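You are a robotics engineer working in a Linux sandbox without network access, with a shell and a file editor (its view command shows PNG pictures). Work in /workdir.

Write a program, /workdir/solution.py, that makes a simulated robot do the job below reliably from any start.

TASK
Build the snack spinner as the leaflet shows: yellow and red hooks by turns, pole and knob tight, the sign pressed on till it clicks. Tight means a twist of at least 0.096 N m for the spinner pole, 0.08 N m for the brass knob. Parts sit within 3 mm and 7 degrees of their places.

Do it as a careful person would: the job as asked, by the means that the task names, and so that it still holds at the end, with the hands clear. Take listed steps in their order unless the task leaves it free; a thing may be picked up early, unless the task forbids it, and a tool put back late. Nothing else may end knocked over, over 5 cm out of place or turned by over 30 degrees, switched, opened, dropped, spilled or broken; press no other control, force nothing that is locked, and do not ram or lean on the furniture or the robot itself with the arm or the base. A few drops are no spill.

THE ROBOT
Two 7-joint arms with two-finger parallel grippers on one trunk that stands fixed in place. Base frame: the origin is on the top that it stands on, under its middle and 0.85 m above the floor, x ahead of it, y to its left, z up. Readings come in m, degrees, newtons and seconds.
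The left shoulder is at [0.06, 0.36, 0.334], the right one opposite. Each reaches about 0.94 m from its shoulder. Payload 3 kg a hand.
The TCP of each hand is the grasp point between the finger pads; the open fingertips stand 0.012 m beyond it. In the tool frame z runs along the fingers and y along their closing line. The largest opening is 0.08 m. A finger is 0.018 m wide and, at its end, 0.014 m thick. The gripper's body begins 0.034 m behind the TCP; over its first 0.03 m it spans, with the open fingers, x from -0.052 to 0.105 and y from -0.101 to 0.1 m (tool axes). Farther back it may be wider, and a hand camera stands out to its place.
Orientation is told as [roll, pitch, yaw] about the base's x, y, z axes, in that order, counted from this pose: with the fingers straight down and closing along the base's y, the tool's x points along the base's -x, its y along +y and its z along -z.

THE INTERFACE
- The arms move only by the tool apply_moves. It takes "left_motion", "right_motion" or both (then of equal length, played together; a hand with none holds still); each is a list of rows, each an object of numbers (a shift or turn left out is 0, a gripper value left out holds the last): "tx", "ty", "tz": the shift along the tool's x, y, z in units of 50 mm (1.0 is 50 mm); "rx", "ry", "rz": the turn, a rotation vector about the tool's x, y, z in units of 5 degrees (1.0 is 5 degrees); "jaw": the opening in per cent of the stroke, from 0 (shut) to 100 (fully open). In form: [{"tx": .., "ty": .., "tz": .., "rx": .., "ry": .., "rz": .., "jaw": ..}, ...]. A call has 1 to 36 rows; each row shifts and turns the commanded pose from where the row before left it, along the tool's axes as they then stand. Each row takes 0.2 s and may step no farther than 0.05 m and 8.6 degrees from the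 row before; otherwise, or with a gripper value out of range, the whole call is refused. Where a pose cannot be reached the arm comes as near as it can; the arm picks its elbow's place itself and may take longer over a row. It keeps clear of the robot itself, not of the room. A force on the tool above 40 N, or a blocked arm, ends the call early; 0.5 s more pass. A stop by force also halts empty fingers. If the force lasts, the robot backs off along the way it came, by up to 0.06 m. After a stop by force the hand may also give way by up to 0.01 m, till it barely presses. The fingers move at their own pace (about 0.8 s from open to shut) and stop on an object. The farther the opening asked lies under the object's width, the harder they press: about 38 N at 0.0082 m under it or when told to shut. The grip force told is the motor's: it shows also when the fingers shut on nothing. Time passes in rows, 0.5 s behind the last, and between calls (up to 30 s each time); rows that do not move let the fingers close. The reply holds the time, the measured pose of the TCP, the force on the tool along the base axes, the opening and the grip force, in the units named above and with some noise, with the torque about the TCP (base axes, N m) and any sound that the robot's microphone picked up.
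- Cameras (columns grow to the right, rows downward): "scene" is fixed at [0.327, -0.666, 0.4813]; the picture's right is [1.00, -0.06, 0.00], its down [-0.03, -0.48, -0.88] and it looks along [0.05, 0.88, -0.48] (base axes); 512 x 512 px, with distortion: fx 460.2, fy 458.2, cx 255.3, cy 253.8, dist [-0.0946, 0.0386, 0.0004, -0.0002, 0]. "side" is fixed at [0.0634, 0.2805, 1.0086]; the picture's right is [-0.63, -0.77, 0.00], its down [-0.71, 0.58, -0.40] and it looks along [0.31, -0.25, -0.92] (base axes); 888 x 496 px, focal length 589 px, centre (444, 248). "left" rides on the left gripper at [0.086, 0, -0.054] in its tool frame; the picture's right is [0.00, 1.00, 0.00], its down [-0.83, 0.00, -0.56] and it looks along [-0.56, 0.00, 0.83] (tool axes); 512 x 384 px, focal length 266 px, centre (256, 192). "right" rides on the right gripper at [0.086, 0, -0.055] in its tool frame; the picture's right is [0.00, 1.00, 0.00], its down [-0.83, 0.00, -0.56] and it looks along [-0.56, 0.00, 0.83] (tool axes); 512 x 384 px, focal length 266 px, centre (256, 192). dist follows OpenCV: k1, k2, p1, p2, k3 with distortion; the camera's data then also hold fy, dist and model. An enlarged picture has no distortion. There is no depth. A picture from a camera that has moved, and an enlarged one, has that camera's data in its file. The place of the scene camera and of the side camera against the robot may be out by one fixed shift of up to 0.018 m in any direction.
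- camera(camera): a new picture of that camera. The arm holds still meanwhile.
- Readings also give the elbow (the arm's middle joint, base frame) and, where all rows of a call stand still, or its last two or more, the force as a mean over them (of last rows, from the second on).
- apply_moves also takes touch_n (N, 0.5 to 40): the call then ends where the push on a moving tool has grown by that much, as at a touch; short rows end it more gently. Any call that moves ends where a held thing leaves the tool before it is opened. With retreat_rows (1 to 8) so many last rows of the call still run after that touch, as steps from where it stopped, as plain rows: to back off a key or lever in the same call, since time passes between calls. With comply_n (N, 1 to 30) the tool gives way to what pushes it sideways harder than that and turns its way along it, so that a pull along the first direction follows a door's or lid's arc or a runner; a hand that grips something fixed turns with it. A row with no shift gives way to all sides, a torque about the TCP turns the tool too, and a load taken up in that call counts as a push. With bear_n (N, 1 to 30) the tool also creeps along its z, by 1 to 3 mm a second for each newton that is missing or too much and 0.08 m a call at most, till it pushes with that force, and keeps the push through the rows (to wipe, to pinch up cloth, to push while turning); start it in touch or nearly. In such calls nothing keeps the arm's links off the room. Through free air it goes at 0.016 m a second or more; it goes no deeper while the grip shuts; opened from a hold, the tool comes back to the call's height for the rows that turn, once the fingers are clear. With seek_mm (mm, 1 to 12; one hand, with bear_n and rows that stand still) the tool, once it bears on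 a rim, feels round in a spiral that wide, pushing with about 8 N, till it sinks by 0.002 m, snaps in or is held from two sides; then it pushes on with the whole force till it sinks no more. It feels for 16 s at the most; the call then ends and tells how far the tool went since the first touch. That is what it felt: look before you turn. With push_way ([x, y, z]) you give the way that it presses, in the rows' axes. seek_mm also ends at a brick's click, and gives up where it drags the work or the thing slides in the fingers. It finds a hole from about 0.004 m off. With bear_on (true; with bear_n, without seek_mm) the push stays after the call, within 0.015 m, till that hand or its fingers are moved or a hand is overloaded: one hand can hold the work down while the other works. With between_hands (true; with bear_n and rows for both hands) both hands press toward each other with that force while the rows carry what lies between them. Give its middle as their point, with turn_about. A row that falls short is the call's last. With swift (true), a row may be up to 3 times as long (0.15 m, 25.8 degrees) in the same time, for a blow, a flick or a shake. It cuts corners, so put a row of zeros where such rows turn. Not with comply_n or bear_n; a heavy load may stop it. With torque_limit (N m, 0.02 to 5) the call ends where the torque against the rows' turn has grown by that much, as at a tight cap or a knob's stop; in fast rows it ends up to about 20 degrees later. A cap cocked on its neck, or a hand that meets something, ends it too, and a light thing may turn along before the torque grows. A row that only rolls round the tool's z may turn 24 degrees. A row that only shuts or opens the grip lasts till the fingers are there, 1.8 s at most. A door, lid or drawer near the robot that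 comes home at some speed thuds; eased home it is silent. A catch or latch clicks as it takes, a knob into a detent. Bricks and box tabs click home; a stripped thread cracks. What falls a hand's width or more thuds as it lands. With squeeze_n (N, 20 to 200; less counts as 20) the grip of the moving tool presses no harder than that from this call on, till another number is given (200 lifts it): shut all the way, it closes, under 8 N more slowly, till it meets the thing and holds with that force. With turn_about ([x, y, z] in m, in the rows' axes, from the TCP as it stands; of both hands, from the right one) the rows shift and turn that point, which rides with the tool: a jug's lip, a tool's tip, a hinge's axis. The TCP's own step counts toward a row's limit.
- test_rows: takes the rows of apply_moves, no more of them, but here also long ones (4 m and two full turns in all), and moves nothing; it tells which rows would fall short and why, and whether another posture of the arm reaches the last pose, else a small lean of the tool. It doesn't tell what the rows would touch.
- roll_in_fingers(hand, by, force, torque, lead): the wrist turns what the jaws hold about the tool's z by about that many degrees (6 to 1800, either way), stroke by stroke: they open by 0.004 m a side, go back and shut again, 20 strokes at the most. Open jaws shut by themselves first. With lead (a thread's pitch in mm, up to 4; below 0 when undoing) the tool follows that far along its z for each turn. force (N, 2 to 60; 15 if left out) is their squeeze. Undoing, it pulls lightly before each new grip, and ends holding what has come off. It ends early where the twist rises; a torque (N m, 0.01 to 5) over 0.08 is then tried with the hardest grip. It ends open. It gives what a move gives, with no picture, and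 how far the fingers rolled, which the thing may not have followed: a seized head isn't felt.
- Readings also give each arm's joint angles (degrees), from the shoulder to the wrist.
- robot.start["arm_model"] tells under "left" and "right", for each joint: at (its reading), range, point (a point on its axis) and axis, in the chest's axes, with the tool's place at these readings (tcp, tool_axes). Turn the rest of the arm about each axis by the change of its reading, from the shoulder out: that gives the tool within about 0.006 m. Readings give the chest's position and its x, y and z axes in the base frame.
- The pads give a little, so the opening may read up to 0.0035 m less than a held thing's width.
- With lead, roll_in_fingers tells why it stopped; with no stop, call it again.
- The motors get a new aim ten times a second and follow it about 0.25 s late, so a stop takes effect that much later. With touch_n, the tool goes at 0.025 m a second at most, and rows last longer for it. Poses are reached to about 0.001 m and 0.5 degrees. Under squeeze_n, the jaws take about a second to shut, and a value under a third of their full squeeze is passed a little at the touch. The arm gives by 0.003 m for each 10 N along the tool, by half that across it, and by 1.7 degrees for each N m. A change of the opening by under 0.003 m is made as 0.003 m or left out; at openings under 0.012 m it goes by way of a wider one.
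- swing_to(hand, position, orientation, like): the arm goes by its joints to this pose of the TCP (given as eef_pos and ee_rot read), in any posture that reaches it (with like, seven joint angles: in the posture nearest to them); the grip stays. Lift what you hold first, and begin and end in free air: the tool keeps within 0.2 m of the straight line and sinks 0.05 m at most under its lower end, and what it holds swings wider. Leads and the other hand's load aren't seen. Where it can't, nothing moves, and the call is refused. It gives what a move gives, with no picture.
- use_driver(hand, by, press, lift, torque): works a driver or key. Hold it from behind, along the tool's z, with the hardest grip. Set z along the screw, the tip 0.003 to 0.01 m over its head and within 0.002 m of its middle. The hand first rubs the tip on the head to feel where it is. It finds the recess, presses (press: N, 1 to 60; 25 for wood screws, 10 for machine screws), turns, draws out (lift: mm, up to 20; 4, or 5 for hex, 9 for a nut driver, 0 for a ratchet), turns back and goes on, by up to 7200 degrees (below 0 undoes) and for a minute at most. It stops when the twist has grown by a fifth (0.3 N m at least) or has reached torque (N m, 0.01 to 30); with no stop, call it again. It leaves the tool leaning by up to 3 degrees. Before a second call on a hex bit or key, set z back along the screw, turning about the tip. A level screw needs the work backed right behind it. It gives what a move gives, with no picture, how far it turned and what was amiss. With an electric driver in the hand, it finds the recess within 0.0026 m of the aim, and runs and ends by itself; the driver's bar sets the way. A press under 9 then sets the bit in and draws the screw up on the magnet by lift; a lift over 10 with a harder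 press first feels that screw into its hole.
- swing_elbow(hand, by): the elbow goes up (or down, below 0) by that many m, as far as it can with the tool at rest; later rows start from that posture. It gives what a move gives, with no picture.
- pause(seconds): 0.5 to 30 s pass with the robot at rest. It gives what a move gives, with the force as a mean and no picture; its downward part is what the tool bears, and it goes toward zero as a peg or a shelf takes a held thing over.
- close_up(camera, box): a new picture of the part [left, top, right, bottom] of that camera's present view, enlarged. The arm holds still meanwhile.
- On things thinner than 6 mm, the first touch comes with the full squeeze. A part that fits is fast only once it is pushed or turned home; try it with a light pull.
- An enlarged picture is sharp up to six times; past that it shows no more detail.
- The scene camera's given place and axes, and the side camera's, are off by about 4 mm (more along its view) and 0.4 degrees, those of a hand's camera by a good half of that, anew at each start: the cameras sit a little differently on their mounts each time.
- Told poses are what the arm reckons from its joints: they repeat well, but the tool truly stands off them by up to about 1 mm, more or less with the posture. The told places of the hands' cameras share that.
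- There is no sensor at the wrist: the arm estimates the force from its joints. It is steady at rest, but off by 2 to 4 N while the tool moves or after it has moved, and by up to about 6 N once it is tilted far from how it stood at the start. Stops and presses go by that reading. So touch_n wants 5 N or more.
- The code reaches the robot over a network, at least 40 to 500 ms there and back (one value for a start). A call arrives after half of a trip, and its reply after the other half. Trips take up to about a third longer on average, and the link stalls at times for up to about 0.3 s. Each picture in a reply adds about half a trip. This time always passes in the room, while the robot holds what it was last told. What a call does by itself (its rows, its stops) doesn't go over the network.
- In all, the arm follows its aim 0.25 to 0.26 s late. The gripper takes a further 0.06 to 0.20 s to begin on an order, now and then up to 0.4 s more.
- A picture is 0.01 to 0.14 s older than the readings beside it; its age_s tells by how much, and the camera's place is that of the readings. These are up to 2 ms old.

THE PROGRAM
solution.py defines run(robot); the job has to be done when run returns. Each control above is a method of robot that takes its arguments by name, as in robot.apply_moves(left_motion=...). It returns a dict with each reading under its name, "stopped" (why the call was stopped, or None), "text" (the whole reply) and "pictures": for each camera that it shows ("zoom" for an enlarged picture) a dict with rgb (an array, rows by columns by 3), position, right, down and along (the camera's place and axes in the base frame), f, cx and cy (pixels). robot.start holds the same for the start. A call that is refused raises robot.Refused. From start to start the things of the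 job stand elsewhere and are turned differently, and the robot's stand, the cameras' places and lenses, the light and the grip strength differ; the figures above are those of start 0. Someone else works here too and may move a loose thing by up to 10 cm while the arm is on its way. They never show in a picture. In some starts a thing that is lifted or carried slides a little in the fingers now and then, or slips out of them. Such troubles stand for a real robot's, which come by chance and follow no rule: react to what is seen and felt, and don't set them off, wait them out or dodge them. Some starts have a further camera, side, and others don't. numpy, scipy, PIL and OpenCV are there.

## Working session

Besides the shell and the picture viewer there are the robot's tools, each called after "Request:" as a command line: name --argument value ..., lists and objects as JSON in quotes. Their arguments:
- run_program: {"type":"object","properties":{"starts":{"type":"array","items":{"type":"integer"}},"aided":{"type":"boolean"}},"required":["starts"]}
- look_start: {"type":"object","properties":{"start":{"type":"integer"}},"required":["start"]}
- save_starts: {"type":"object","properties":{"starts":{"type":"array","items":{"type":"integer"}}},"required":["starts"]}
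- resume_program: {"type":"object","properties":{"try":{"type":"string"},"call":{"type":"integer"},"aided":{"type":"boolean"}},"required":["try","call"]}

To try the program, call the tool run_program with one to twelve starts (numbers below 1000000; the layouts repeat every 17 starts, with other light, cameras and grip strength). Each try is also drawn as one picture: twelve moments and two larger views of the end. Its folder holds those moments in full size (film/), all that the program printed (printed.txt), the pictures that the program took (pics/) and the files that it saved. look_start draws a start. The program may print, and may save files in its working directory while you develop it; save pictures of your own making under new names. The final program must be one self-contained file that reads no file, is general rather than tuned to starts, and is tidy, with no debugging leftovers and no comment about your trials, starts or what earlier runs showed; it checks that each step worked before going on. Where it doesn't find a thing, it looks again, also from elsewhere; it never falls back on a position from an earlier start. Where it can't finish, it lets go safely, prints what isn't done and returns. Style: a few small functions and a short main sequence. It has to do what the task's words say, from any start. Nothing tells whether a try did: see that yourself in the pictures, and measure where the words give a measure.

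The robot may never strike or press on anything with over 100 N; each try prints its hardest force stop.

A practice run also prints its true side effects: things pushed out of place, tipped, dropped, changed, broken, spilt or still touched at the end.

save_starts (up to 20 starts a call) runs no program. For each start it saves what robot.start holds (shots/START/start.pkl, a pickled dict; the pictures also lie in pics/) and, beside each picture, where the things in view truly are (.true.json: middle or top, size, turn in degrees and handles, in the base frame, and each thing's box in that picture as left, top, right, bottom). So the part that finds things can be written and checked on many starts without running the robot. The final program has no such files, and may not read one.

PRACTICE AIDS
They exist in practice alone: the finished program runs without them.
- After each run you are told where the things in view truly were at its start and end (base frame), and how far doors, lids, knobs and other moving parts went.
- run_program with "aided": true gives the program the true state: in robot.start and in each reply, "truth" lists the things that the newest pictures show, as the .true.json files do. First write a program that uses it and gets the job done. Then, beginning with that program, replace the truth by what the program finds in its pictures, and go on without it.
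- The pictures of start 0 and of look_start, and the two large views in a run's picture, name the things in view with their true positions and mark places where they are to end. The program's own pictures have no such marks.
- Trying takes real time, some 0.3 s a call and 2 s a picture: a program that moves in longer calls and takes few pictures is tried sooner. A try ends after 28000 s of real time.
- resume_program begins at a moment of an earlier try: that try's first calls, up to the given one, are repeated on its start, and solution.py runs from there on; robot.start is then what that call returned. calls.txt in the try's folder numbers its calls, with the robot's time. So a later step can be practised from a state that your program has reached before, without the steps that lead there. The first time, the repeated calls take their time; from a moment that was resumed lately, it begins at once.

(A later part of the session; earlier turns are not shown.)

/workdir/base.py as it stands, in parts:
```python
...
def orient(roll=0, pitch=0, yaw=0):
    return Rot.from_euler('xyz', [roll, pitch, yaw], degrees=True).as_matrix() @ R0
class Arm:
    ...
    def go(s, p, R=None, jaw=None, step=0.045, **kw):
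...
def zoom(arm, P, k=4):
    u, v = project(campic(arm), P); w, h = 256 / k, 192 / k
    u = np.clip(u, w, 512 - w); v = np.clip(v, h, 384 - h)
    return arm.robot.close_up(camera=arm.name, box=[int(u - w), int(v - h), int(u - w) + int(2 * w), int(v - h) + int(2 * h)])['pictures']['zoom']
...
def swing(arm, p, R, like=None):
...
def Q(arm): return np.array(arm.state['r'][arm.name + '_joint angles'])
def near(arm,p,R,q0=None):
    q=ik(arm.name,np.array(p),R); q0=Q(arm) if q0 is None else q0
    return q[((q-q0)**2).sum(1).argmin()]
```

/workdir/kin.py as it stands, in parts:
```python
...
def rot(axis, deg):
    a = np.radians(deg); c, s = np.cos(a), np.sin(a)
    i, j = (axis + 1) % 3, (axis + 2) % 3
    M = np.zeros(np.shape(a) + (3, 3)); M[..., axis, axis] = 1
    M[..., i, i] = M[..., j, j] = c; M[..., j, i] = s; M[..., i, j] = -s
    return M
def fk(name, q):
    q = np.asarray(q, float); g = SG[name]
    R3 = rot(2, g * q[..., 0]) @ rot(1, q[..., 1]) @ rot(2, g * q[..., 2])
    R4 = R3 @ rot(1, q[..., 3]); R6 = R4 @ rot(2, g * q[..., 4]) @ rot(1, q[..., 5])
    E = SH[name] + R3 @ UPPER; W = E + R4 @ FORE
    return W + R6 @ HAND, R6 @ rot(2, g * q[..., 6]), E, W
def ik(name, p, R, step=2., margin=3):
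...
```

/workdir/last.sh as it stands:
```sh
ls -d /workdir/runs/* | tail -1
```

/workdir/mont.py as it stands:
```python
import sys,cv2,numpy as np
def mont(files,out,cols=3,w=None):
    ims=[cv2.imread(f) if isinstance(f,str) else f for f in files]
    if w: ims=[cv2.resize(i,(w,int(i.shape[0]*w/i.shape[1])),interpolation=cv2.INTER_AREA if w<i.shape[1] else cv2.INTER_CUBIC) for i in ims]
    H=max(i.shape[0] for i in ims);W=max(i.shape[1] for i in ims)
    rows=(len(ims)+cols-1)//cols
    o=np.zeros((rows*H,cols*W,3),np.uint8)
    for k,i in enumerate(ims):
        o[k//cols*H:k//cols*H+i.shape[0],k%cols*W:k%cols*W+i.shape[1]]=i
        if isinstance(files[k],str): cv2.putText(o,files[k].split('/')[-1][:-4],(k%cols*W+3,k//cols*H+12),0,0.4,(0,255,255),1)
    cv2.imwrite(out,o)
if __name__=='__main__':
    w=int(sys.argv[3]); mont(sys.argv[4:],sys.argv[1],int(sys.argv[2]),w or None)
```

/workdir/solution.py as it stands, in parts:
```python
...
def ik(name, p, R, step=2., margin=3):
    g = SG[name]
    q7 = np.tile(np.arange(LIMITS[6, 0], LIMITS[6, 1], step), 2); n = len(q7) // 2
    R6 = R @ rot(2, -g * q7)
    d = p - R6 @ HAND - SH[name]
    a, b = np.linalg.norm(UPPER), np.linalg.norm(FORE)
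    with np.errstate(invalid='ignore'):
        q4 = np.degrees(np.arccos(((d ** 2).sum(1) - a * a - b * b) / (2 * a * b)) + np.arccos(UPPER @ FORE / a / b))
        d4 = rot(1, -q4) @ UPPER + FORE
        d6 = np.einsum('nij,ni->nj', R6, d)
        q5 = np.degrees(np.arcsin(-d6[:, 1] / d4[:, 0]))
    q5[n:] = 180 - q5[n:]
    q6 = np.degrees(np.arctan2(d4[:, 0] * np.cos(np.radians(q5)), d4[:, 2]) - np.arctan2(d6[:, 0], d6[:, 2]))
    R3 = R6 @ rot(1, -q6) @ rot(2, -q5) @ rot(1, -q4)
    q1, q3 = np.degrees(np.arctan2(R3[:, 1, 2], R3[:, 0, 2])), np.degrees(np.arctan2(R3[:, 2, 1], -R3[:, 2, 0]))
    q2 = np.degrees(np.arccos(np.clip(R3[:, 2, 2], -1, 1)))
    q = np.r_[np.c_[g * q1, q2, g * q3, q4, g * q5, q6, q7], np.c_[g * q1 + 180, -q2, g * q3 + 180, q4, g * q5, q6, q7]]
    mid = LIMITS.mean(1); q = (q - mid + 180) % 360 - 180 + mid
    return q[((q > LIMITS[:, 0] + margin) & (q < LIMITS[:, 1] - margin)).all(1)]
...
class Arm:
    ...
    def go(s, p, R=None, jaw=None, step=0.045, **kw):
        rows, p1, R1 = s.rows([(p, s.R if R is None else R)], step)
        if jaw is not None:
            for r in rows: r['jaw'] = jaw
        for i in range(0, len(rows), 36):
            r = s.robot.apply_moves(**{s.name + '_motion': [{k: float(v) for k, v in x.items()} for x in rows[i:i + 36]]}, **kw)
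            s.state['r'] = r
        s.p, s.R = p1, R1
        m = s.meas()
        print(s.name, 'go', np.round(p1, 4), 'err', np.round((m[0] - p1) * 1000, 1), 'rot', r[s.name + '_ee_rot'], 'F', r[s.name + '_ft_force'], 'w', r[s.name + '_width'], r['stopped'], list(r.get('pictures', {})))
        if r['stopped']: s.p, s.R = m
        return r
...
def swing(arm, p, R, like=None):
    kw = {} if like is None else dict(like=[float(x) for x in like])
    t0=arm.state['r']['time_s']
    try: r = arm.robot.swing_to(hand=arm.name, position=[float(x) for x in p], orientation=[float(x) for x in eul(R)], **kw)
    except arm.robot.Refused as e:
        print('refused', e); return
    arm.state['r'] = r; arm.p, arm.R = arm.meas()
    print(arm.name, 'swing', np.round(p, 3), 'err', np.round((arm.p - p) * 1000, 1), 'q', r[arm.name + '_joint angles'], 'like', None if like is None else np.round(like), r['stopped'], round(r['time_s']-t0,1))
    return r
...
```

View /tmp/m.png

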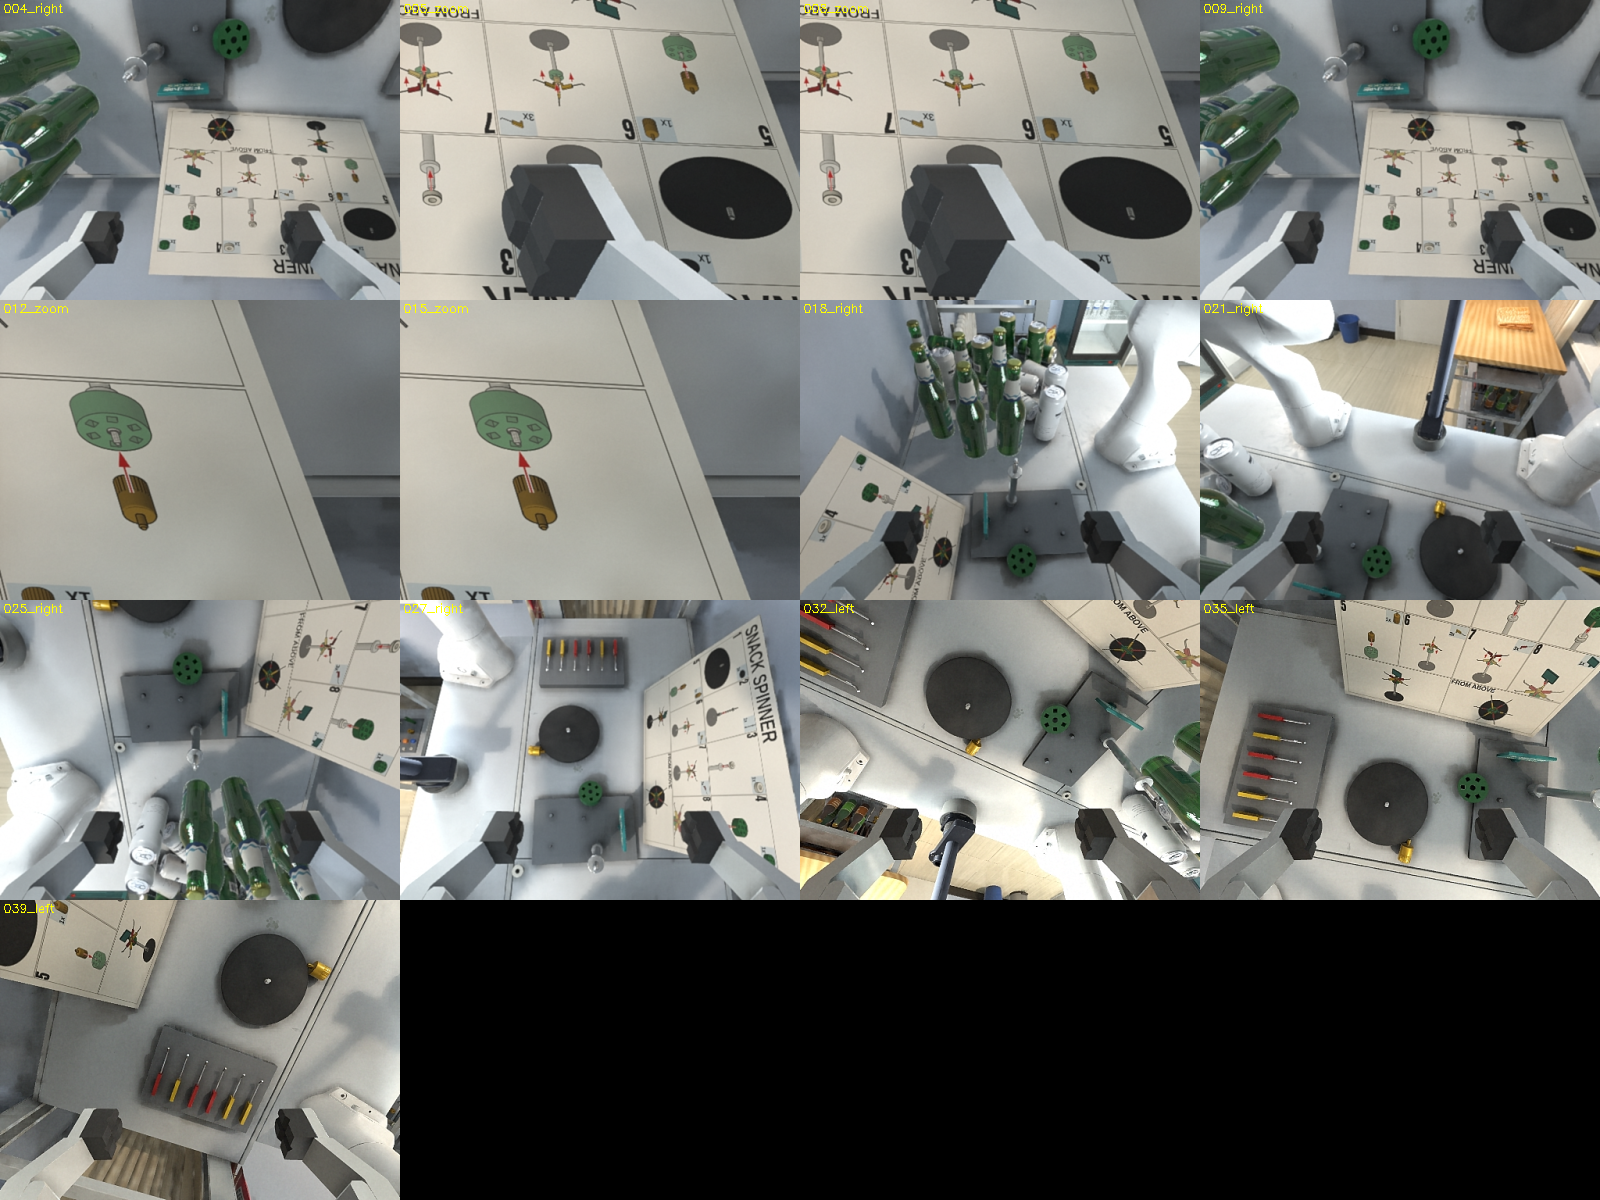

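```bash
cd /workdir; cat > e1.py <<'E'
def run(robot):
    st={'r':robot.start}
    R=Arm(robot,'right',st); L=Arm(robot,'left',st)
    R.go([0.42,-0.1,0.36],orient(0,0,0))
    L.go([0.42,0.32,0.30],orient(0,0,0))
    def s(p,Rm): swing(R,np.array(p),Rm,near(R,p,Rm))
    s([0.42,0.02,0.38],orient(0,0,90)@rot(1,-56)); robot.camera(camera='right')
    zoom(R,L.p+[0,0,0.06],2)
    L.go(L.p,orient(0,0,90)); zoom(R,L.p+[0,0,0.06],2);zoom(R,L.p+[0,0,0.01],6)
    L.go(L.p,jaw=0); zoom(R,L.p+[0,0,0.01],6)
    L.go(L.p,orient(0,0,0),jaw=100); zoom(R,L.p+[0,0,0.01],6)
    L.go([0.45,0.15,0.40]+np.array([0,0.15,0.1]),orient(0,0,0))
    s([0.36,0.02,0.40],orient(0,0,90)@rot(1,-56)); robot.camera(camera='right')
    s([0.40,-0.2,0.40],orient(0,0,0))
    # elbow behaviour
    p=np.array([0.245,0.38,0.2]); Rm=orient(0,0,90)
    L.go([0.40,0.3,0.3],orient(0,0,0))
    p=np.array([0.245,0.38,0.10])
    q=ik('left',p,Rm); E=fk('left',q)[2]; print(np.round(np.c_[q,E][::4],2))
    q=q[(E[:,1]<0.36)&(q[:,1]>0)]; q=q[len(q)//2]
    swing(L,p,Rm,q)
    for z in (0.08,0.06,0.1,0.14,0.18,0.22,0.26,0.3):
        L.go([0.245,0.38,z],Rm); print(Q(L),st['r']['left_elbow'])
    L.go([0.34,0.15,0.3],Rm); print(Q(L),st['r']['left_elbow'])
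    for i in range(3):
        L.go([0.34,0.15,0.2+0.1*(i%2)],Rm); print(Q(L),st['r']['left_elbow'])
E
cat kin.py base.py e1.py > solution.py; cat > top.py <<'E'
import cv2,json,numpy as np,sys
def load(f):
    p={k:(np.array(v) if isinstance(v,list) else v) for k,v in json.load(open(f[:-4]+'.json')).items()}; p['rgb']=cv2.imread(f)[:,:,::-1].copy(); return p
def project(pic,P):
    d=np.asarray(P,float)-pic['position']; z=d@pic['along']
    return np.stack([pic['cx']+pic['f']*(d@pic['right'])/z,pic['cy']+pic['f']*(d@pic['down'])/z],-1)
def ray(pic,u,v): 
    d=pic['along']+pic['right']*(u-pic['cx'])/pic['f']+pic['down']*(v-pic['cy'])/pic['f']; return d/np.linalg.norm(d)
def onz(pic,u,v,z):
    d=ray(pic,u,v); return pic['position']+d*(z-pic['position'][2])/d[2]
def top(pic,z=0,x=(-0.1,0.8),y=(-0.6,0.7),res=0.0012):
    X,Y=np.meshgrid(np.arange(x[1],x[0],-res),np.arange(y[1],y[0],-res),indexing='ij')
    P=np.stack([X,Y,X*0+z],-1); uv=project(pic,P).astype(np.float32); uv[((P-pic['position'])@pic['along'])<0]=-1
    im=cv2.remap(pic['rgb'][:,:,::-1],uv[...,0],uv[...,1],cv2.INTER_LINEAR)
    for a in np.arange(-1,1,0.1):
        c=int((y[1]-a)/res); r=int((x[1]-a)/res)
        cv2.line(im,(c,0),(c,9999),(0,255,255),1); cv2.line(im,(0,r),(9999,r),(0,255,255),1)
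        cv2.putText(im,f'{a:.1f}',(c+2,12),0,0.4,(0,0,255)); cv2.putText(im,f'{a:.1f}',(0,r-2),0,0.4,(0,0,255))
    return im
E
python3 - <<'E'
import sys; sys.path.insert(0,'/workdir')
from top import *
d='/workdir/runs/004_start0/pics/'
a=top(load(d+'027_right.png')); b=top(load(d+'018_right.png')); c=top(load(d+'021_right.png'))
o=a.copy(); o[:,700:]=b[:,700:]
cv2.imwrite('/tmp/m.png',o)
E
```

```text
(no output)
```

Request:
run_program --starts '[0]'

```text
start 0: the program ran to its end; ended at 35 s after 30 calls; force stops 0; side effects: none; picture: runs/005_start0/film.png
truly, at the start (base frame, m): spinner foot middle [0.313, 0.119, 0.018], turned -63.0 degrees; bearing ring middle [0.206, -0.225, 0.004], turned 179.0 degrees; spinner hub middle [0.375, -0.047, 0.019], turned -82.0 degrees; yellow hook middle [0.245, 0.354, 0.023], turned -90.0 degrees; yellow hook middle [0.285, 0.354, 0.023], turned -90.0 degrees; red hook middle [0.325, 0.354, 0.023], turned -90.0 degrees; red hook middle [0.365, 0.354, 0.023], turned -90.0 degrees; yellow hook middle [0.405, 0.354, 0.023], turned -90.0 degrees; red hook middle [0.445, 0.354, 0.023], turned -90.0 degrees; spinner pole middle [0.392, -0.176, 0.106], turned -88.0 degrees; brass knob middle [0.23, 0.065, 0.013], turned 87.0 degrees; snack sign middle [0.45, -0.128, 0.042], turned -88.0 degrees; spinner leaflet middle [0.613, 0.038, 0.133], turned -94.0 degrees; right curtain middle [0.175, 0.723, 0.359], slid to 0.6446 (shut 0.0, open 0.806); bean packet middle [0.18, 0.59, 0.06], turned -90.0 degrees; hook board middle [0.345, 0.35, 0.011], turned -90.0 degrees
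truly, at the end (base frame, m): spinner foot middle [0.313, 0.119, 0.018], turned -63.0 degrees; bearing ring middle [0.206, -0.225, 0.004], turned 179.0 degrees; spinner hub middle [0.375, -0.047, 0.019], turned -82.0 degrees; yellow hook middle [0.245, 0.354, 0.023], turned -90.0 degrees; yellow hook middle [0.285, 0.354, 0.023], turned -90.0 degrees; red hook middle [0.325, 0.354, 0.023], turned -90.0 degrees; red hook middle [0.365, 0.354, 0.023], turned -90.0 degrees; yellow hook middle [0.405, 0.354, 0.023], turned -90.0 degrees; red hook middle [0.445, 0.354, 0.023], turned -90.0 degrees; spinner pole middle [0.392, -0.176, 0.106], turned -88.0 degrees; brass knob middle [0.23, 0.065, 0.013], turned 87.0 degrees; snack sign middle [0.45, -0.128, 0.042], turned -88.0 degrees; crown cap middle [0.392, -0.351, 0.273], turned -76.0 degrees; crown cap middle [0.49, -0.343, 0.273], turned -52.0 degrees; crown cap middle [0.421, -0.485, 0.273], turned -98.0 degrees; crown cap middle [0.513, -0.463, 0.273], turned -112.0 degrees
truly, parts that move: right curtain slides from 0 (shut) to 806 (open) mm: 644.6 at the start, 644.6 to 644.6 on the way, 644.6 at the end
0e+01
  -4.3000e+01  1.4000e-01  4.2000e-01  6.5000e-01]
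 [ 8.6220e+01 -1.5860e+01 -7.6040e+01  1.6871e+02  1.3364e+02 -2.1500e+01
  -3.5000e+01  1.4000e-01  4.3000e-01  6.4000e-01]
 [ 8.7180e+01 -1.9340e+01 -7.5700e+01  1.7024e+02  1.2686e+02 -2.3640e+01
  -2.7000e+01  1.4000e-01  4.5000e-01  6.4000e-01]]
refused it found no way there; nothing moved
left go [0.245 0.38  0.08 ] err [ 76.7 -38.5 107.3] rot [0.0, 0.1, 46.0] F [-0.4, -1.1, 1.3] w 0.0797 None []
[-44.3 -66.9  64.3 173.6  62.   69.9   7.8] [-0.0862, 0.114, 0.4911]
left go [0.245 0.38  0.06 ] err [ 76.4 -38.8 124.2] rot [0.0, 0.2, 45.8] F [-0.5, -1.1, 1.0] w 0.0797 None []
[-45.1 -67.7  65.7 173.6  63.5  70.7   7. ] [-0.084, 0.109, 0.4849]
left go [0.245 0.38  0.1  ] err [ 76.1 -38.7 123.8] rot [0.0, 0.1, 45.9] F [-0.4, -1.8, -1.1] w 0.0797 None []
[-43.8 -71.1  56.6 171.8  54.7  75.8   9.2] [-0.097, 0.1141, 0.48]
left go [0.245 0.38  0.14 ] err [ 76.2 -39.  124. ] rot [0.0, 0.2, 45.8] F [0.3, -0.5, -1.9] w 0.0797 None []
[-45.1 -73.9  49.9 168.3  48.   81.8   9.8] [-0.099, 0.1109, 0.4731]
left go [0.245 0.38  0.18 ] err [ 75.9 -38.  123.9] rot [0.0, 0.2, 45.8] F [-0.4, -1.4, -0.8] w 0.0797 None []
[-45.5 -73.8  43.3 164.3  41.3  85.6  11.1] [-0.1008, 0.1161, 0.4801]
left go [0.245 0.38  0.22 ] err [ 75.8 -38.5 124.4] rot [0.0, 0.1, 45.8] F [-0.1, -1.2, -1.3] w 0.0797 None []
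[-47.3 -73.7  38.7 159.3  36.9  90.3  11.3] [-0.096, 0.1151, 0.484]
left go [0.245 0.38  0.26 ] err [ 76.6 -38.4 124.4] rot [0.0, 0.1, 45.8] F [-0.4, -1.3, -1.0] w 0.0797 None []
[-49.1 -72.5  35.  153.7  33.3  94.5  11.5] [-0.088, 0.116, 0.4939]
left go [0.245 0.38  0.3  ] err [ 76.3 -38.5 123.8] rot [0.1, 0.1, 45.9] F [-0.3, 0.3, -1.4] w 0.0797 None []
[-50.6 -70.6  32.  147.8  30.3  98.4  11.8] [-0.0808, 0.1199, 0.5051]
left go [0.34 0.15 0.3 ] err [-111.3  -40.2  123.6] rot [0.1, 0.1, 45.8] F [-1.0, 0.5, 0.1] w 0.0797 None []
[-28.3 -85.   41.7 140.5  46.5 114.2  45.2] [-0.1872, 0.1649, 0.4231]
left go [0.34 0.15 0.2 ] err [-110.9  -38.9  124. ] rot [-0.1, 0.1, 45.9] F [1.0, -1.9, 1.5] w 0.0797 None []
[-14.3 -83.1  51.9 154.7  52.4  98.8  51.5] [-0.222, 0.2209, 0.422]
left go [0.34 0.15 0.3 ] err [-111.2  -39.7  124.6] rot [-0.2, 0.0, 45.9] F [-0.1, -1.4, -1.5] w 0.0797 None []
[-19.1 -77.6  41.1 141.8  42.2 106.6  52. ] [-0.2008, 0.212, 0.463]
left go [0.34 0.15 0.2 ] err [-110.1  -39.7  123.7] rot [0.0, 0.0, 45.9] F [0.4, -0.6, 0.5] w 0.0797 None []
[-14.5 -83.1  52.1 154.6  52.5  98.8  51.5] [-0.2221, 0.22, 0.4221]
```

View /tmp/m.png

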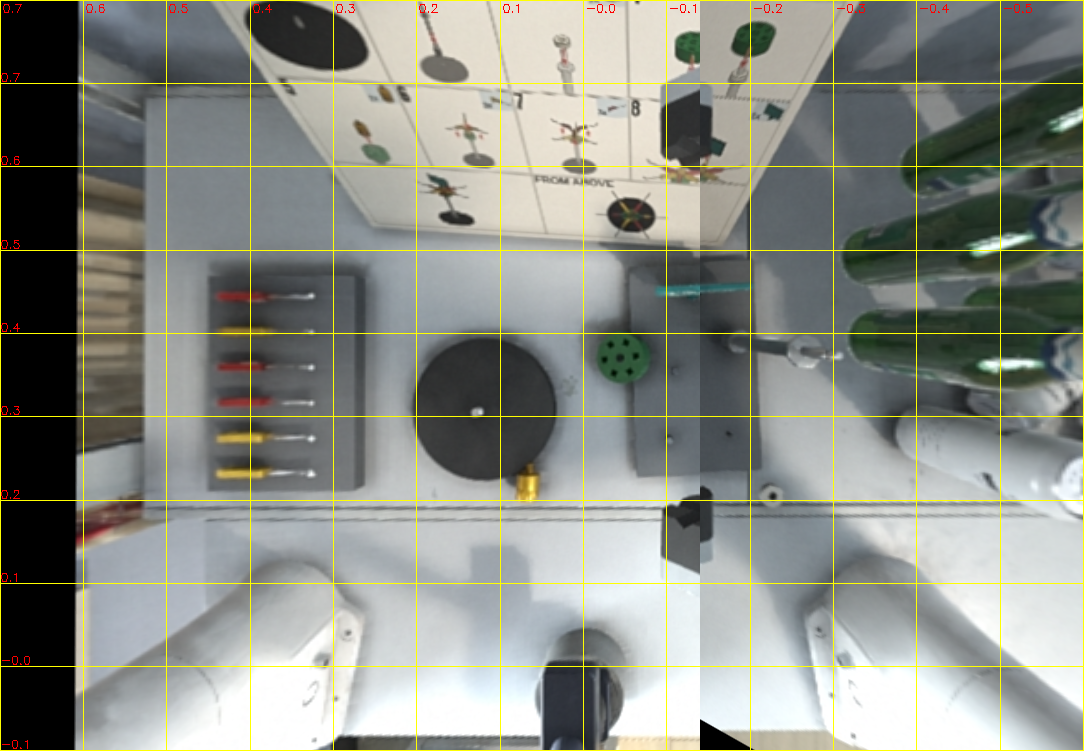

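```bash
cd /workdir; python3 mont.py /tmp/m.png 3 0 $(ls $(sh last.sh)/pics/*.png | grep -v 000_ | head -6); ls $(sh last.sh)/pics/*.png | grep -v 000_ | xargs -n1 basename; head -12 $(sh last.sh)/printed.txt
```

```text
005_right.png
006_zoom.png
008_zoom.png
009_zoom.png
011_zoom.png
014_zoom.png
017_right.png
right go [ 0.42 -0.1   0.36] err [-0.9  0.   0.3] rot [0.0, -0.1, 0.0] F [0.8, -1.0, 1.2] w 0.08 None []
left go [0.42 0.32 0.3 ] err [-0.2 -0.4  0.1] rot [0.1, 0.0, 0.1] F [-0.3, 0.0, -0.3] w 0.08 None []
right swing [0.42 0.02 0.38] err [-0.3  0.2  0.1] q [114.0, -52.0, -72.8, 147.0, -17.8, 14.5, -42.1] like [114. -53. -73. 147. -19.  15. -41.] None 3.1
left go [0.42 0.32 0.3 ] err [-0.2 -0.2  0. ] rot [0.2, -0.2, 90.0] F [0.9, -1.1, 0.3] w 0.08 None []
left go [0.42 0.32 0.3 ] err [-0.2 -0.1 -0.1] rot [0.2, -0.2, 90.0] F [0.9, -0.9, 0.4] w 0.0 None []
left go [0.42 0.32 0.3 ] err [ 0.  -0.4  0.3] rot [-0.1, 0.0, -0.1] F [-1.3, -0.6, 0.4] w 0.0797 None []
left go [0.45 0.3  0.5 ] err [ 0.1 -0.3  0.7] rot [-0.1, 0.0, -0.1] F [-1.1, -1.5, -0.1] w 0.0797 None []
right swing [0.36 0.02 0.4 ] err [-0.6  0.2  0. ] q [107.0, -51.6, -62.2, 154.3, -17.1, 12.0, -35.8] like [107. -52. -63. 154. -18.  13. -35.] None 1.1
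right swing [ 0.4 -0.2  0.4] err [-0.2 -0.1 -0.2] q [64.4, -39.7, -31.7, 139.6, -20.1, 76.6, 44.0] like [ 66. -40. -33. 140. -21.  77.  45.] None 2.8
left go [0.4 0.3 0.3] err [-0.2  0.1 -0.6] rot [-0.1, 0.0, -0.1] F [0.3, -1.5, 0.9] w 0.0797 None []
[[ 7.9920e+01  2.1260e+01 -1.0418e+02  1.7099e+02 -1.2361e+02 -2.4970e+01
  -1.6900e+02  1.6000e-01  2.8000e-01  6.4000e-01]
```

View /tmp/m.png

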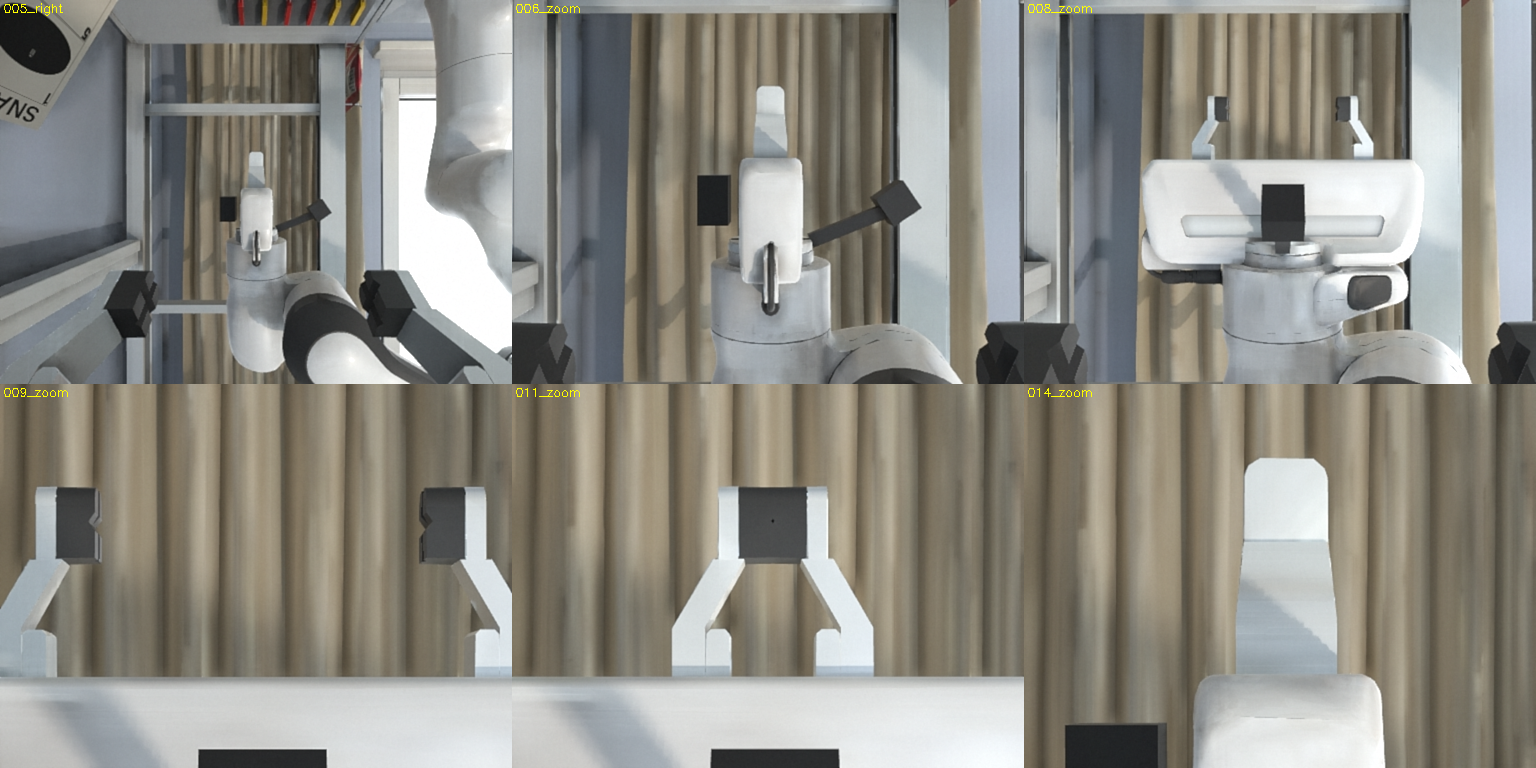

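```bash
cd /workdir; python3 - <<'E'
from top import *
def tri(obs):
    A=np.zeros((3,3));b=np.zeros(3)
    for p,u,v in obs:
        d=ray(p,u,v);M=np.eye(3)-np.outer(d,d);A+=M;b+=M@p['position']
    return np.linalg.solve(A,b).round(3)
a=load('runs/005_start0/pics/005_right.png')
def ony(p,u,v,y):
    d=ray(p,u,v); return (p['position']+d*(y-p['position'][1])/d[1]).round(3)
print(a['position'],a['along'])
for n,u,v in [('shelf corner',150,43),('shelf at post',320,43),('post other edge',345,60),('rail lo',200,103),('rail lo top',200,115),('rail hi',200,302),('rail hi top',200,313),('back post',143,200),('wall rail',138,240),('wall rail',138,262)]:
    print(n,ony(a,u,v,0.527),ony(a,u,v,0.56))
E
python3 mont.py /tmp/m.png 2 0 runs/005_start0/pics/017_right.png runs/004_start0/pics/021_right.png
```

```text
[ 0.4206 -0.0725  0.3398] [1.e-04 1.e+00 2.e-03]
shelf corner [0.659 0.527 0.005] [ 0.672  0.56  -0.013]
shelf at post [0.276 0.527 0.006] [ 0.268  0.56  -0.013]
post other edge [0.22  0.527 0.044] [0.209 0.56  0.028]
rail lo [0.546 0.527 0.14 ] [0.553 0.56  0.129]
rail lo top [0.546 0.527 0.167] [0.553 0.56  0.158]
rail hi [0.547 0.527 0.589] [0.554 0.56  0.603]
rail hi top [0.548 0.527 0.614] [0.554 0.56  0.629]
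back post [0.675 0.527 0.359] [0.689 0.56  0.36 ]
wall rail [0.687 0.527 0.449] [0.702 0.56  0.455]
wall rail [0.687 0.527 0.498] [0.702 0.56  0.507]
```

View /tmp/m.png

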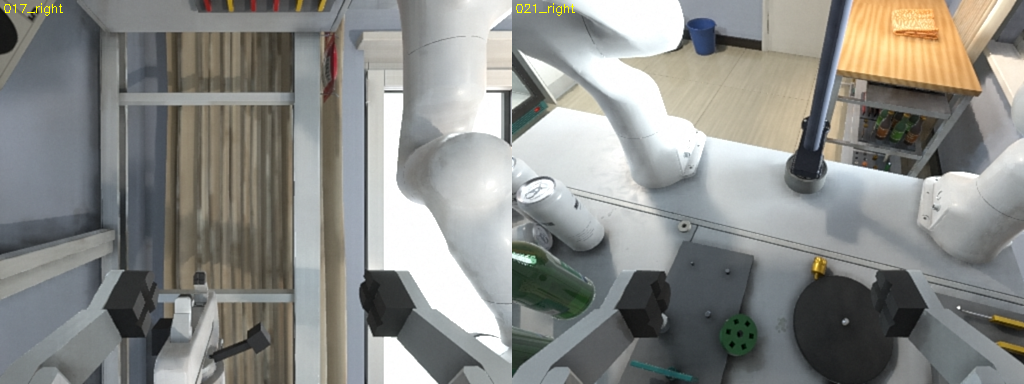

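```bash
mkdir -p /workdir/src; cd /workdir/src; cat > a_geom.py <<'E'
import itertools

import cv2
import numpy as np
from scipy.spatial.transform import Rotation

inv, norm = np.linalg.inv, np.linalg.norm
X, Y, Z = 0, 1, 2
UP = np.array([0.0, 0.0, 1.0])
RANDOM = np.random.default_rng(0)


class Trouble(Exception):
    """A step did not work out."""


# ---------------------------------------------------------------- poses and solids

def shift(x=0.0, y=0.0, z=0.0):
    T = np.eye(4)
    T[:3, 3] = x, y, z
    return T


def turn(axis, degrees):
    """A turn about a coordinate axis; an array of angles gives a stack of poses."""
    a = np.radians(degrees)
    i, j = (axis + 1) % 3, (axis + 2) % 3
    T = np.zeros(np.shape(a) + (4, 4)) + np.eye(4)
    T[..., i, i] = T[..., j, j] = np.cos(a)
    T[..., j, i], T[..., i, j] = np.sin(a), -np.sin(a)
    return T


def pose(position, rotvec=(0, 0, 0)):
    T = shift(*position)
    T[:3, :3] = Rotation.from_rotvec(rotvec).as_matrix()
    return T


def rotvec_of(T):
    return Rotation.from_matrix(T[:3, :3]).as_rotvec()


def carry(T, points):
    """Points moved by a pose, or by each of a stack of poses."""
    return np.asarray(points) @ np.swapaxes(T[..., :3, :3], -1, -2) + T[..., None, :3, 3]


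def unit(v):
    return v / (norm(v, axis=-1, keepdims=True) + 1e-12)


def heading(v):
    return np.degrees(np.arctan2(v[1], v[0]))


def angle_between(a, b):
    return np.degrees(np.arccos(np.clip(unit(a) @ unit(b), -1, 1)))


def box(xs, ys, zs, at=np.eye(4)):
    low, high = np.array([xs, ys, zs], float).T
    return at @ shift(*(low + high) / 2), (high - low) / 2, False


def cylinder(radius, z0, z1, at=np.eye(4)):
    return at @ shift(z=(z0 + z1) / 2), np.array([radius, radius, (z1 - z0) / 2]), True


def placed(T, solids):
    return [(T @ at, half, is_round) for at, half, is_round in solids]


def distance(points, solids):
    """Signed distance from each point to the nearest of the solids."""
    best = np.full(points.shape[:-1], 9.0)
    for at, half, is_round in solids:
        p = (points - at[:3, 3]) @ at[:3, :3]
        x, y, z = p[..., 0], p[..., 1], p[..., 2]
        gaps = [np.hypot(x, y) - half[0]] if is_round else [abs(x) - half[0], abs(y) - half[1]]
        gaps.append(abs(z) - half[2])
        outside = np.sqrt(sum(np.maximum(g, 0) ** 2 for g in gaps))
        best = np.minimum(best, outside + np.minimum(np.maximum.reduce(gaps), 0))
    return best


DOWN = turn(Y, 180)  # the tool with its fingers straight down
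E
cat > b_arm.py <<'E'


# ---------------------------------------------------------------- the arms

UPPER_ARM, FOREARM, WRIST = np.array([[0.0825, 0, 0.316], [-0.0825, 0, 0.384], [-0.088, 0, 0.207]])
CAMERA = shift(0.086, 0, -0.0545) @ turn(Y, -34.15) @ turn(Z, 90)  # x right, y down, z ahead

# Balls (x, y, z, radius) that wrap each link, with some room to spare.
COLUMN_BALLS = [(0, 0, z, 0.075) for z in (0, -0.07, -0.14, -0.21, -0.28)] + [(-0.06, 0, -0.3, 0.095)]
UPPER_BALLS = [(0, 0, 0.08, 0.08), (0, 0, 0.16, 0.075), (0.03, 0, 0.24, 0.075),
               (0.0825, 0.05, 0.316, 0.075), (0.0825, -0.05, 0.316, 0.075)]
FORE_BALLS = [(-0.07, 0, 0.07, 0.075), (-0.0825, 0, 0.14, 0.075), (-0.0825, 0, 0.22, 0.085), (-0.0825, 0, 0.3, 0.085)]
WRIST_BALLS = [(0, 0.04, 0, 0.065), (0, -0.04, 0, 0.065), (-0.088, 0, -0.03, 0.06)]
HAND_BALLS = ([(0, y, z, 0.026) for y in np.linspace(-0.082, 0.082, 9) for z in (-0.055, -0.083)]
              + [(-0.039, 0, z, 0.022) for z in (-0.06, -0.08)] + [(0.09, 0, -0.071, 0.026), (0.055, 0, -0.085, 0.015)]
              + [(0, 0, z, 0.052) for z in (-0.14, -0.18, -0.22)] + [(0.05, 0.05, -0.125, 0.03), (0.05, -0.05, -0.125, 0.03)])
SPARE = 0.04  # clearance beyond this is worth nothing more


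def hand_balls(opening, load=()):
    tips = [(x, s * (opening / 2 + y), 0.009, 0.003) for s in (-1, 1) for x in (-0.006, 0.006) for y in (0.003, 0.011)]
    fingers = [(0, s * (opening / 2 + y), z, r) for s in (-1, 1) for y, z, r in ((0.007, 0, 0.01), (0.016, -0.02, 0.014))]
    return np.array(HAND_BALLS + tips + fingers + list(load))


def balls_around(solids):
    """Balls strung along the longest side of each solid."""
    balls = []
    for at, half, _ in solids:
        long, radius = half.argmax(), np.sort(half)[1]
        reach = half[long] - radius
        for s in np.linspace(-reach, reach, int(2 * reach / 0.02) + 2):
            balls.append((*(at[:3, 3] + s * at[:3, long]), radius))
    return balls


def moved_balls(T, balls):
    balls = np.asarray(balls)
    centres = carry(T, balls[:, :3])
    return np.concatenate([centres, np.broadcast_to(balls[:, 3:], centres.shape[:-1] + (1,))], -1)


def ball_gap(a, b):
    """Least gap between two sets of balls, for each posture."""
    squares = (a[..., :, None, :3] ** 2).sum(-1) + (b[..., None, :, :3] ** 2).sum(-1) - 2 * a[..., :3] @ np.swapaxes(b[..., :3], -1, -2)
    return (np.sqrt(abs(squares)) - a[..., :, None, 3] - b[..., None, :, 3]).min((-1, -2))


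class Arm:
    """One arm: its readings, kinematics, path planning and camera."""

    def __init__(self, cell, name):
        model = cell.readings["arm_model"][name]
        self.cell, self.robot, self.name = cell, cell.robot, name
        self.base = shift(*np.add(model["point"][0], cell.readings["chest position"]))
        self.sign = np.sign(model["axis"][0][2])
        self.low, self.high = np.array(model["range"], float).T
        self.camera_error = np.eye(4)
        self.load = []  # the solids that the hand carries, in the tool frame

    def read(self, key):
        return np.array(self.cell.readings[f"{self.name}_{key}"], float)

    @property
    def joints(self):
        return self.read("joint angles")

    @property
    def tool(self):
        roll, pitch, yaw = self.read("ee_rot")
        return shift(*self.read("eef_pos")) @ turn(Z, yaw) @ turn(Y, pitch) @ turn(X, roll) @ DOWN

    @property
    def other(self):
        return next(arm for arm in self.cell.arms if arm is not self)

    def links(self, q):
        """Poses of the upper arm, the forearm, the wrist and the tool."""
        a, b, c, d, e, f, g = np.moveaxis(q, -1, 0)
        upper = self.base @ turn(Z, self.sign * a) @ turn(Y, b) @ turn(Z, self.sign * c)
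        fore = upper @ shift(*UPPER_ARM) @ turn(Y, d)
        wrist = fore @ shift(*FOREARM) @ turn(Z, self.sign * e) @ turn(Y, f)
        return upper, fore, wrist, wrist @ shift(*WRIST) @ turn(Z, self.sign * g)

    def postures(self, tool, step=8.0):
        """All postures that put the tool there, one for every few degrees of the last joint."""
        q7 = np.tile(np.arange(self.low[6], self.high[6], step), 2)
        wrist = inv(self.base) @ tool @ turn(Z, -self.sign * q7) @ shift(*-WRIST)
        span, a, b = wrist[:, :3, 3], norm(UPPER_ARM), norm(FOREARM)
        with np.errstate(invalid="ignore"):
            q4 = np.degrees(np.arccos(((span ** 2).sum(1) - a * a - b * b) / (2 * a * b))) + angle_between(UPPER_ARM, FOREARM)
            in_fore = turn(Y, -q4)[:, :3, :3] @ UPPER_ARM + FOREARM
            in_wrist = np.einsum("nij,ni->nj", wrist[:, :3, :3], span)
            q5 = np.degrees(np.arcsin(-in_wrist[:, 1] / in_fore[:, 0]))
        q5[len(q5) // 2:] = 180 - q5[len(q5) // 2:]
        q6 = np.degrees(np.arctan2(in_fore[:, 0] * np.cos(np.radians(q5)), in_fore[:, 2]) - np.arctan2(in_wrist[:, 0], in_wrist[:, 2]))
        upper = wrist @ turn(Y, -q6) @ turn(Z, -q5) @ turn(Y, -q4)
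        q1, q3 = np.degrees([np.arctan2(upper[:, 1, 2], upper[:, 0, 2]), np.arctan2(upper[:, 2, 1], -upper[:, 2, 0])])
        q2 = np.degrees(np.arccos(np.clip(upper[:, 2, 2], -1, 1)))
        q = np.c_[self.sign * q1, q2, self.sign * q3, q4, self.sign * q5, q6, q7]
        q = np.r_[q, q * [1, -1, 1, 1, 1, 1, 1] + [180, 0, 180, 0, 0, 0, 0]]
        middle = (self.low + self.high) / 2
        q = (q - middle + 180) % 360 - 180 + middle
        return q[self.slack(q) > 4]

    def slack(self, q):
        """Degrees left to the nearest joint limit."""
        return np.minimum(q - self.low, self.high - q).min(-1)

    def balls(self, q, hand):
        upper, fore, wrist, tool = self.links(q)
        column = np.broadcast_to(self.base, upper.shape)
        return [moved_balls(T, b) for T, b in ((column, COLUMN_BALLS), (upper, UPPER_BALLS), (fore, FORE_BALLS),
                                               (wrist, WRIST_BALLS), (tool, hand))]

    def hand(self, opening=None):
        return hand_balls(self.read("width") if opening is None else opening, balls_around(self.load))

    def clearance(self, q, hand, solids, alone=False):
        """How far these postures keep from the solids, from the arm itself and from the other arm."""
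        column, upper, fore, wrist, hand = self.balls(q, hand)
        moving = np.concatenate([upper, fore, wrist, hand], -2)
        gaps = [(distance(moving[..., :3], solids) - moving[..., 3]).min(-1),
                ball_gap(hand, np.concatenate([column, upper], -2)), ball_gap(wrist, column) + 0.01, ball_gap(hand, fore[..., :3, :]) + 0.02]
        other = self.other.balls(self.other.joints, self.other.hand())
        gaps.append(ball_gap(moving, other[0] if alone else np.concatenate(other)) - 0.015)
        return np.minimum.reduce(gaps)

    def ease(self, q):
        """A cost that is low for an open posture with the elbow up."""
        elbow = self.links(q)[1][..., :3, 3]
        return (3 * (0.66 - elbow[..., 2]) + 0.6 * np.maximum(0, 1 - self.slack(q) / 20) + (q[..., 4] / 120) ** 2
                + (q[..., 2] / 150) ** 2 + (q[..., 0] / 200) ** 2)

    def choose(self, tools, costs=None, opening=None, solids=None, onward=None, alone=False):
        """The reachable ones of these tool poses, best first, each as (cost, index, posture).

        With onward (a second pose for each), the straight way between the two has to be free too.
        """
        solids = self.cell.obstacles() if solids is None else solids
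        hand, found = self.hand(opening), []
        costs = np.zeros(len(tools)) if costs is None else costs
        for i in np.argsort(costs, kind="stable"):
            if len(found) >= 4 and costs[i] > sorted(found)[3][0]:
                break
            way = np.array([tools[i]] if onward is None else list(between(tools[i], onward[i], 4)))
            balls = moved_balls(way, hand)
            gap = (distance(balls[..., :3], solids) - balls[..., 3]).min()
            q = self.postures(tools[i]) if gap > 0 else []
            if len(q) == 0:
                continue
            q = q[np.argsort(self.ease(q))[:16]]
            cost, gap = self.ease(q), self.clearance(q, hand, solids, alone)
            if onward is not None:
                ends = self.postures(onward[i])
                if len(ends) == 0:
                    continue
                apart = abs(ends[None] - q[:, None]).max(-1)
                ends = ends[apart.argmin(1)]
                cost = np.maximum(cost, self.ease(ends)) + 9 * (apart.min(1) > 40)
                gap = np.minimum(gap, self.clearance(ends, hand, solids, alone))
            cost += costs[i] + 99 * (gap <= 0) + np.maximum(0, 1 - gap / SPARE) + norm(q - self.joints, axis=1) / 600
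            if cost.min() < costs[i] + 9:
                found.append((cost.min(), i, q[cost.argmin()]))
        return sorted(found, key=lambda f: f[0])

    def route(self, goal, solids):
        """Postures that lead to the goal through free air: two random trees, joined and shortened."""
        hand, start = self.hand(), self.joints
        ends = np.array([start, goal])
        gaps = self.clearance(ends, hand, solids)

        def free(a, b):
            q = np.linspace(a, b, int(abs(b - a).max() / 2.5) + 2)
            near_ends = gaps - 0.002 + norm(q[:, None] - ends, axis=-1) * 0.0003
            return (self.clearance(q, hand, solids) > np.minimum(0.012, near_ends.min(1))).all()

        trees = [[[start]], [[goal]]]
        path = [start, goal] if free(start, goal) else None
        for k in range(1500):
            if path:
                break
            mine, theirs = trees[k % 2], trees[1 - k % 2]
            aim = ends[RANDOM.integers(2)] + RANDOM.normal(0, 20 + k / 20, 7) + RANDOM.random() * (ends[1 - k % 2] - ends[k % 2]) * 0.5
            aim = np.clip(aim, self.low + 6, self.high - 6)
            branch = min(mine, key=lambda b: norm(b[-1] - aim))
            aim = branch[-1] + (aim - branch[-1]) * min(1, 45 / norm(aim - branch[-1]))
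            if free(branch[-1], aim):
                mine.append(branch + [aim])
                meet = min(theirs, key=lambda b: norm(b[-1] - aim))
                if free(aim, meet[-1]):
                    path = (mine[-1] + meet[::-1])[::-1 if k % 2 else 1]
        if not path:
            return None
        short = [0]
        while short[-1] < len(path) - 1:
            short.append(next(j for j in range(len(path) - 1, short[-1], -1) if j == short[-1] + 1 or free(path[short[-1]], path[j])))
        return [q for a, b in itertools.pairwise(short)
                for q in np.linspace(path[a], path[b], int(abs(path[b] - path[a])[:6].max() / 50) + 2)[1:]]

    def call(self, control, **arguments):
        self.cell.readings.update(getattr(self.robot, control)(**arguments))
        return self.cell.readings["stopped"]

    def swing(self, goal):
        """Go to a posture through free air; tell whether the arm got there."""
        for _ in range(3):
            path = self.route(goal, self.cell.obstacles())
            if path is None:
                return False
            try:
                for q in path:
                    T = self.links(q)[3]
                    angles = Rotation.from_matrix((T @ DOWN)[:3, :3]).as_euler("xyz", degrees=True)
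                    stopped = self.call("swing_to", hand=self.name, position=T[:3, 3].tolist(), orientation=angles.tolist(), like=q.tolist())
                    if stopped:
                        raise Trouble(f"the {self.name} arm was stopped on its way: {stopped}")
                return True
            except self.robot.Refused as e:
                debug("refused", self.name, q.round(), e)
                continue
        return False

    def go(self, tools, costs=None, **limits):
        """Swing to the best of these tool poses and tell which it was."""
        for _, i, q in self.choose(tools, costs, **limits)[:4]:
            if self.swing(q):
                return i
        raise Trouble(f"the {self.name} arm finds no way to where it is needed")

    def rows(self, rows, **options):
        return self.call("apply_moves", **{f"{self.name}_motion": rows}, **options)

    def move(self, tool, step=0.03, **options):
        """Go straight to a pose, by rows of at most that step; tell why the move stopped early, if it did."""
        change = inv(self.tool) @ tool
        count = min(36, int(max(norm(change[:3, 3]) / step, norm(rotvec_of(change)) / 0.12)) + 1)
        steps = [inv(a) @ b for a, b in itertools.pairwise(between(np.eye(4), change, count))]
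        rows = [np.r_[T[:3, 3] / 0.05, np.degrees(rotvec_of(T)) / 5].tolist() for T in steps]
        return self.rows([dict(zip(("tx", "ty", "tz", "rx", "ry", "rz"), row)) for row in rows], **options)

    def settle(self, tool):
        """Go to a pose in free air and take out what the arm falls short by."""
        for _ in range(4):
            error = inv(self.tool) @ tool
            if norm(error[:3, 3]) < 0.00025 and norm(rotvec_of(error)) < 0.003:
                break
            if self.move(tool):
                raise Trouble(f"the {self.name} hand was stopped: {self.cell.readings['stopped']}")

    def jaws(self, opening, squeeze=200):
        self.rows([{"jaw": float(np.clip(opening / 0.08 * 100, 0, 100))}], squeeze_n=squeeze)
        return float(self.read("width"))


def between(a, b, count):
    """Evenly spaced poses from a to b, both included."""
    change = inv(a) @ b
    return (a @ pose(change[:3, 3] * s, rotvec_of(change) * s) for s in np.linspace(0, 1, count + 1))
E
cat > z_dbg.py <<'E'


def debug(*a):
    print(*[np.round(x, 4) if isinstance(x, (np.ndarray, float)) else x for x in a])
np.set_printoptions(suppress=True, linewidth=200)
E
cat > ../e1.py <<'E'
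class Cell:
    def __init__(s, robot):
        s.robot=robot; s.readings=dict(robot.start); s.arms=[Arm(s,'left'),Arm(s,'right')]; s.extra=[]
    def obstacles(s):
        return [box((-1,1),(-2,2),(-1,0)),box((0.68,1),(-2,2),(0,2)),box((0.19,1),(0.525,1),(0,2)),box((0.2,1),(-1,-0.31),(0,0.28)),
          box((-0.3,0.05),(-0.05,0.05),(0,0.12)),box((-0.4,0.02),(-0.03,0.03),(0,1)),box((0,0.2),(-0.2,0.45),(0,0.33),shift(0.5)@turn(Y,36))]+s.extra
def run(robot):
    c=Cell(robot); L,R=c.arms
    c.extra=[cylinder(0.014,0,0.2,shift(0.389,-0.163)),box((-0.005,0.005),(-0.045,0.045),(0,0.075),shift(0.447,-0.116)),cylinder(0.085,0,0.036,shift(0.274,0.104)),box((0.22,0.47),(0.27,0.44),(0,0.04))]
    L.move(shift(0.42,0.36,0.36)@DOWN)
    def test(A,T,lift=0.08):
        f=A.choose([T[0]@shift(z=-lift) for T in T],onward=[T[0] for T in T],costs=np.array([t[1] for t in T]),opening=0.025)
        if not f: debug('none'); return
        cost,i,q=f[0]; ok=A.swing(q); debug(A.name,'cost',cost,T[i][2:],ok,q.round(),A.joints)
        if not ok: return
        s=A.move(T[i][0]); ends=A.postures(T[i][0],1); e=ends[norm(ends-q,axis=1).argmin()]
        debug('   down',s,(inv(A.tool)@T[i][0])[:3,3]*1000,A.joints,'pred',e.round())
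        for k in range(3):
            A.move(T[i][0]); debug('     ',(inv(A.tool)@T[i][0])[:3,3]*1000,np.degrees(rotvec_of(inv(A.tool)@T[i][0])),A.read('ft_force'))
        A.move(T[i][0]@shift(z=-lift)); debug('   up',A.joints)
    L.jaws(0.025);R.jaws(0.025)
    def hook(x,y): return [(shift(x,y,0.06)@turn(X,t)@turn(Z,a)@DOWN,abs(t)/60,a,t) for a in (90,-90) for t in (-30,-15,0,15,30,45)]
    for x in (0.445,0.365,0.325,0.285): test(L,hook(x,0.385))
    L.go([shift(0.5,0.4,0.42)@DOWN])
    for x in (0.245,0.325): test(R,hook(x,0.385))
    def ring(x,y): return [(shift(x,y,0.05)@turn(Z,a)@DOWN@turn(Y,t),abs(t)/60,a,t) for a in range(-180,180,30) for t in (-20,0,20,40)]
    test(R,ring(0.206,-0.225)); test(R,ring(0.223,-0.149)); test(R,ring(0.092,-0.206))
E
cd ..; cat src/a_geom.py src/b_arm.py src/z_dbg.py e1.py > solution.py
```

```text
(no output)
```

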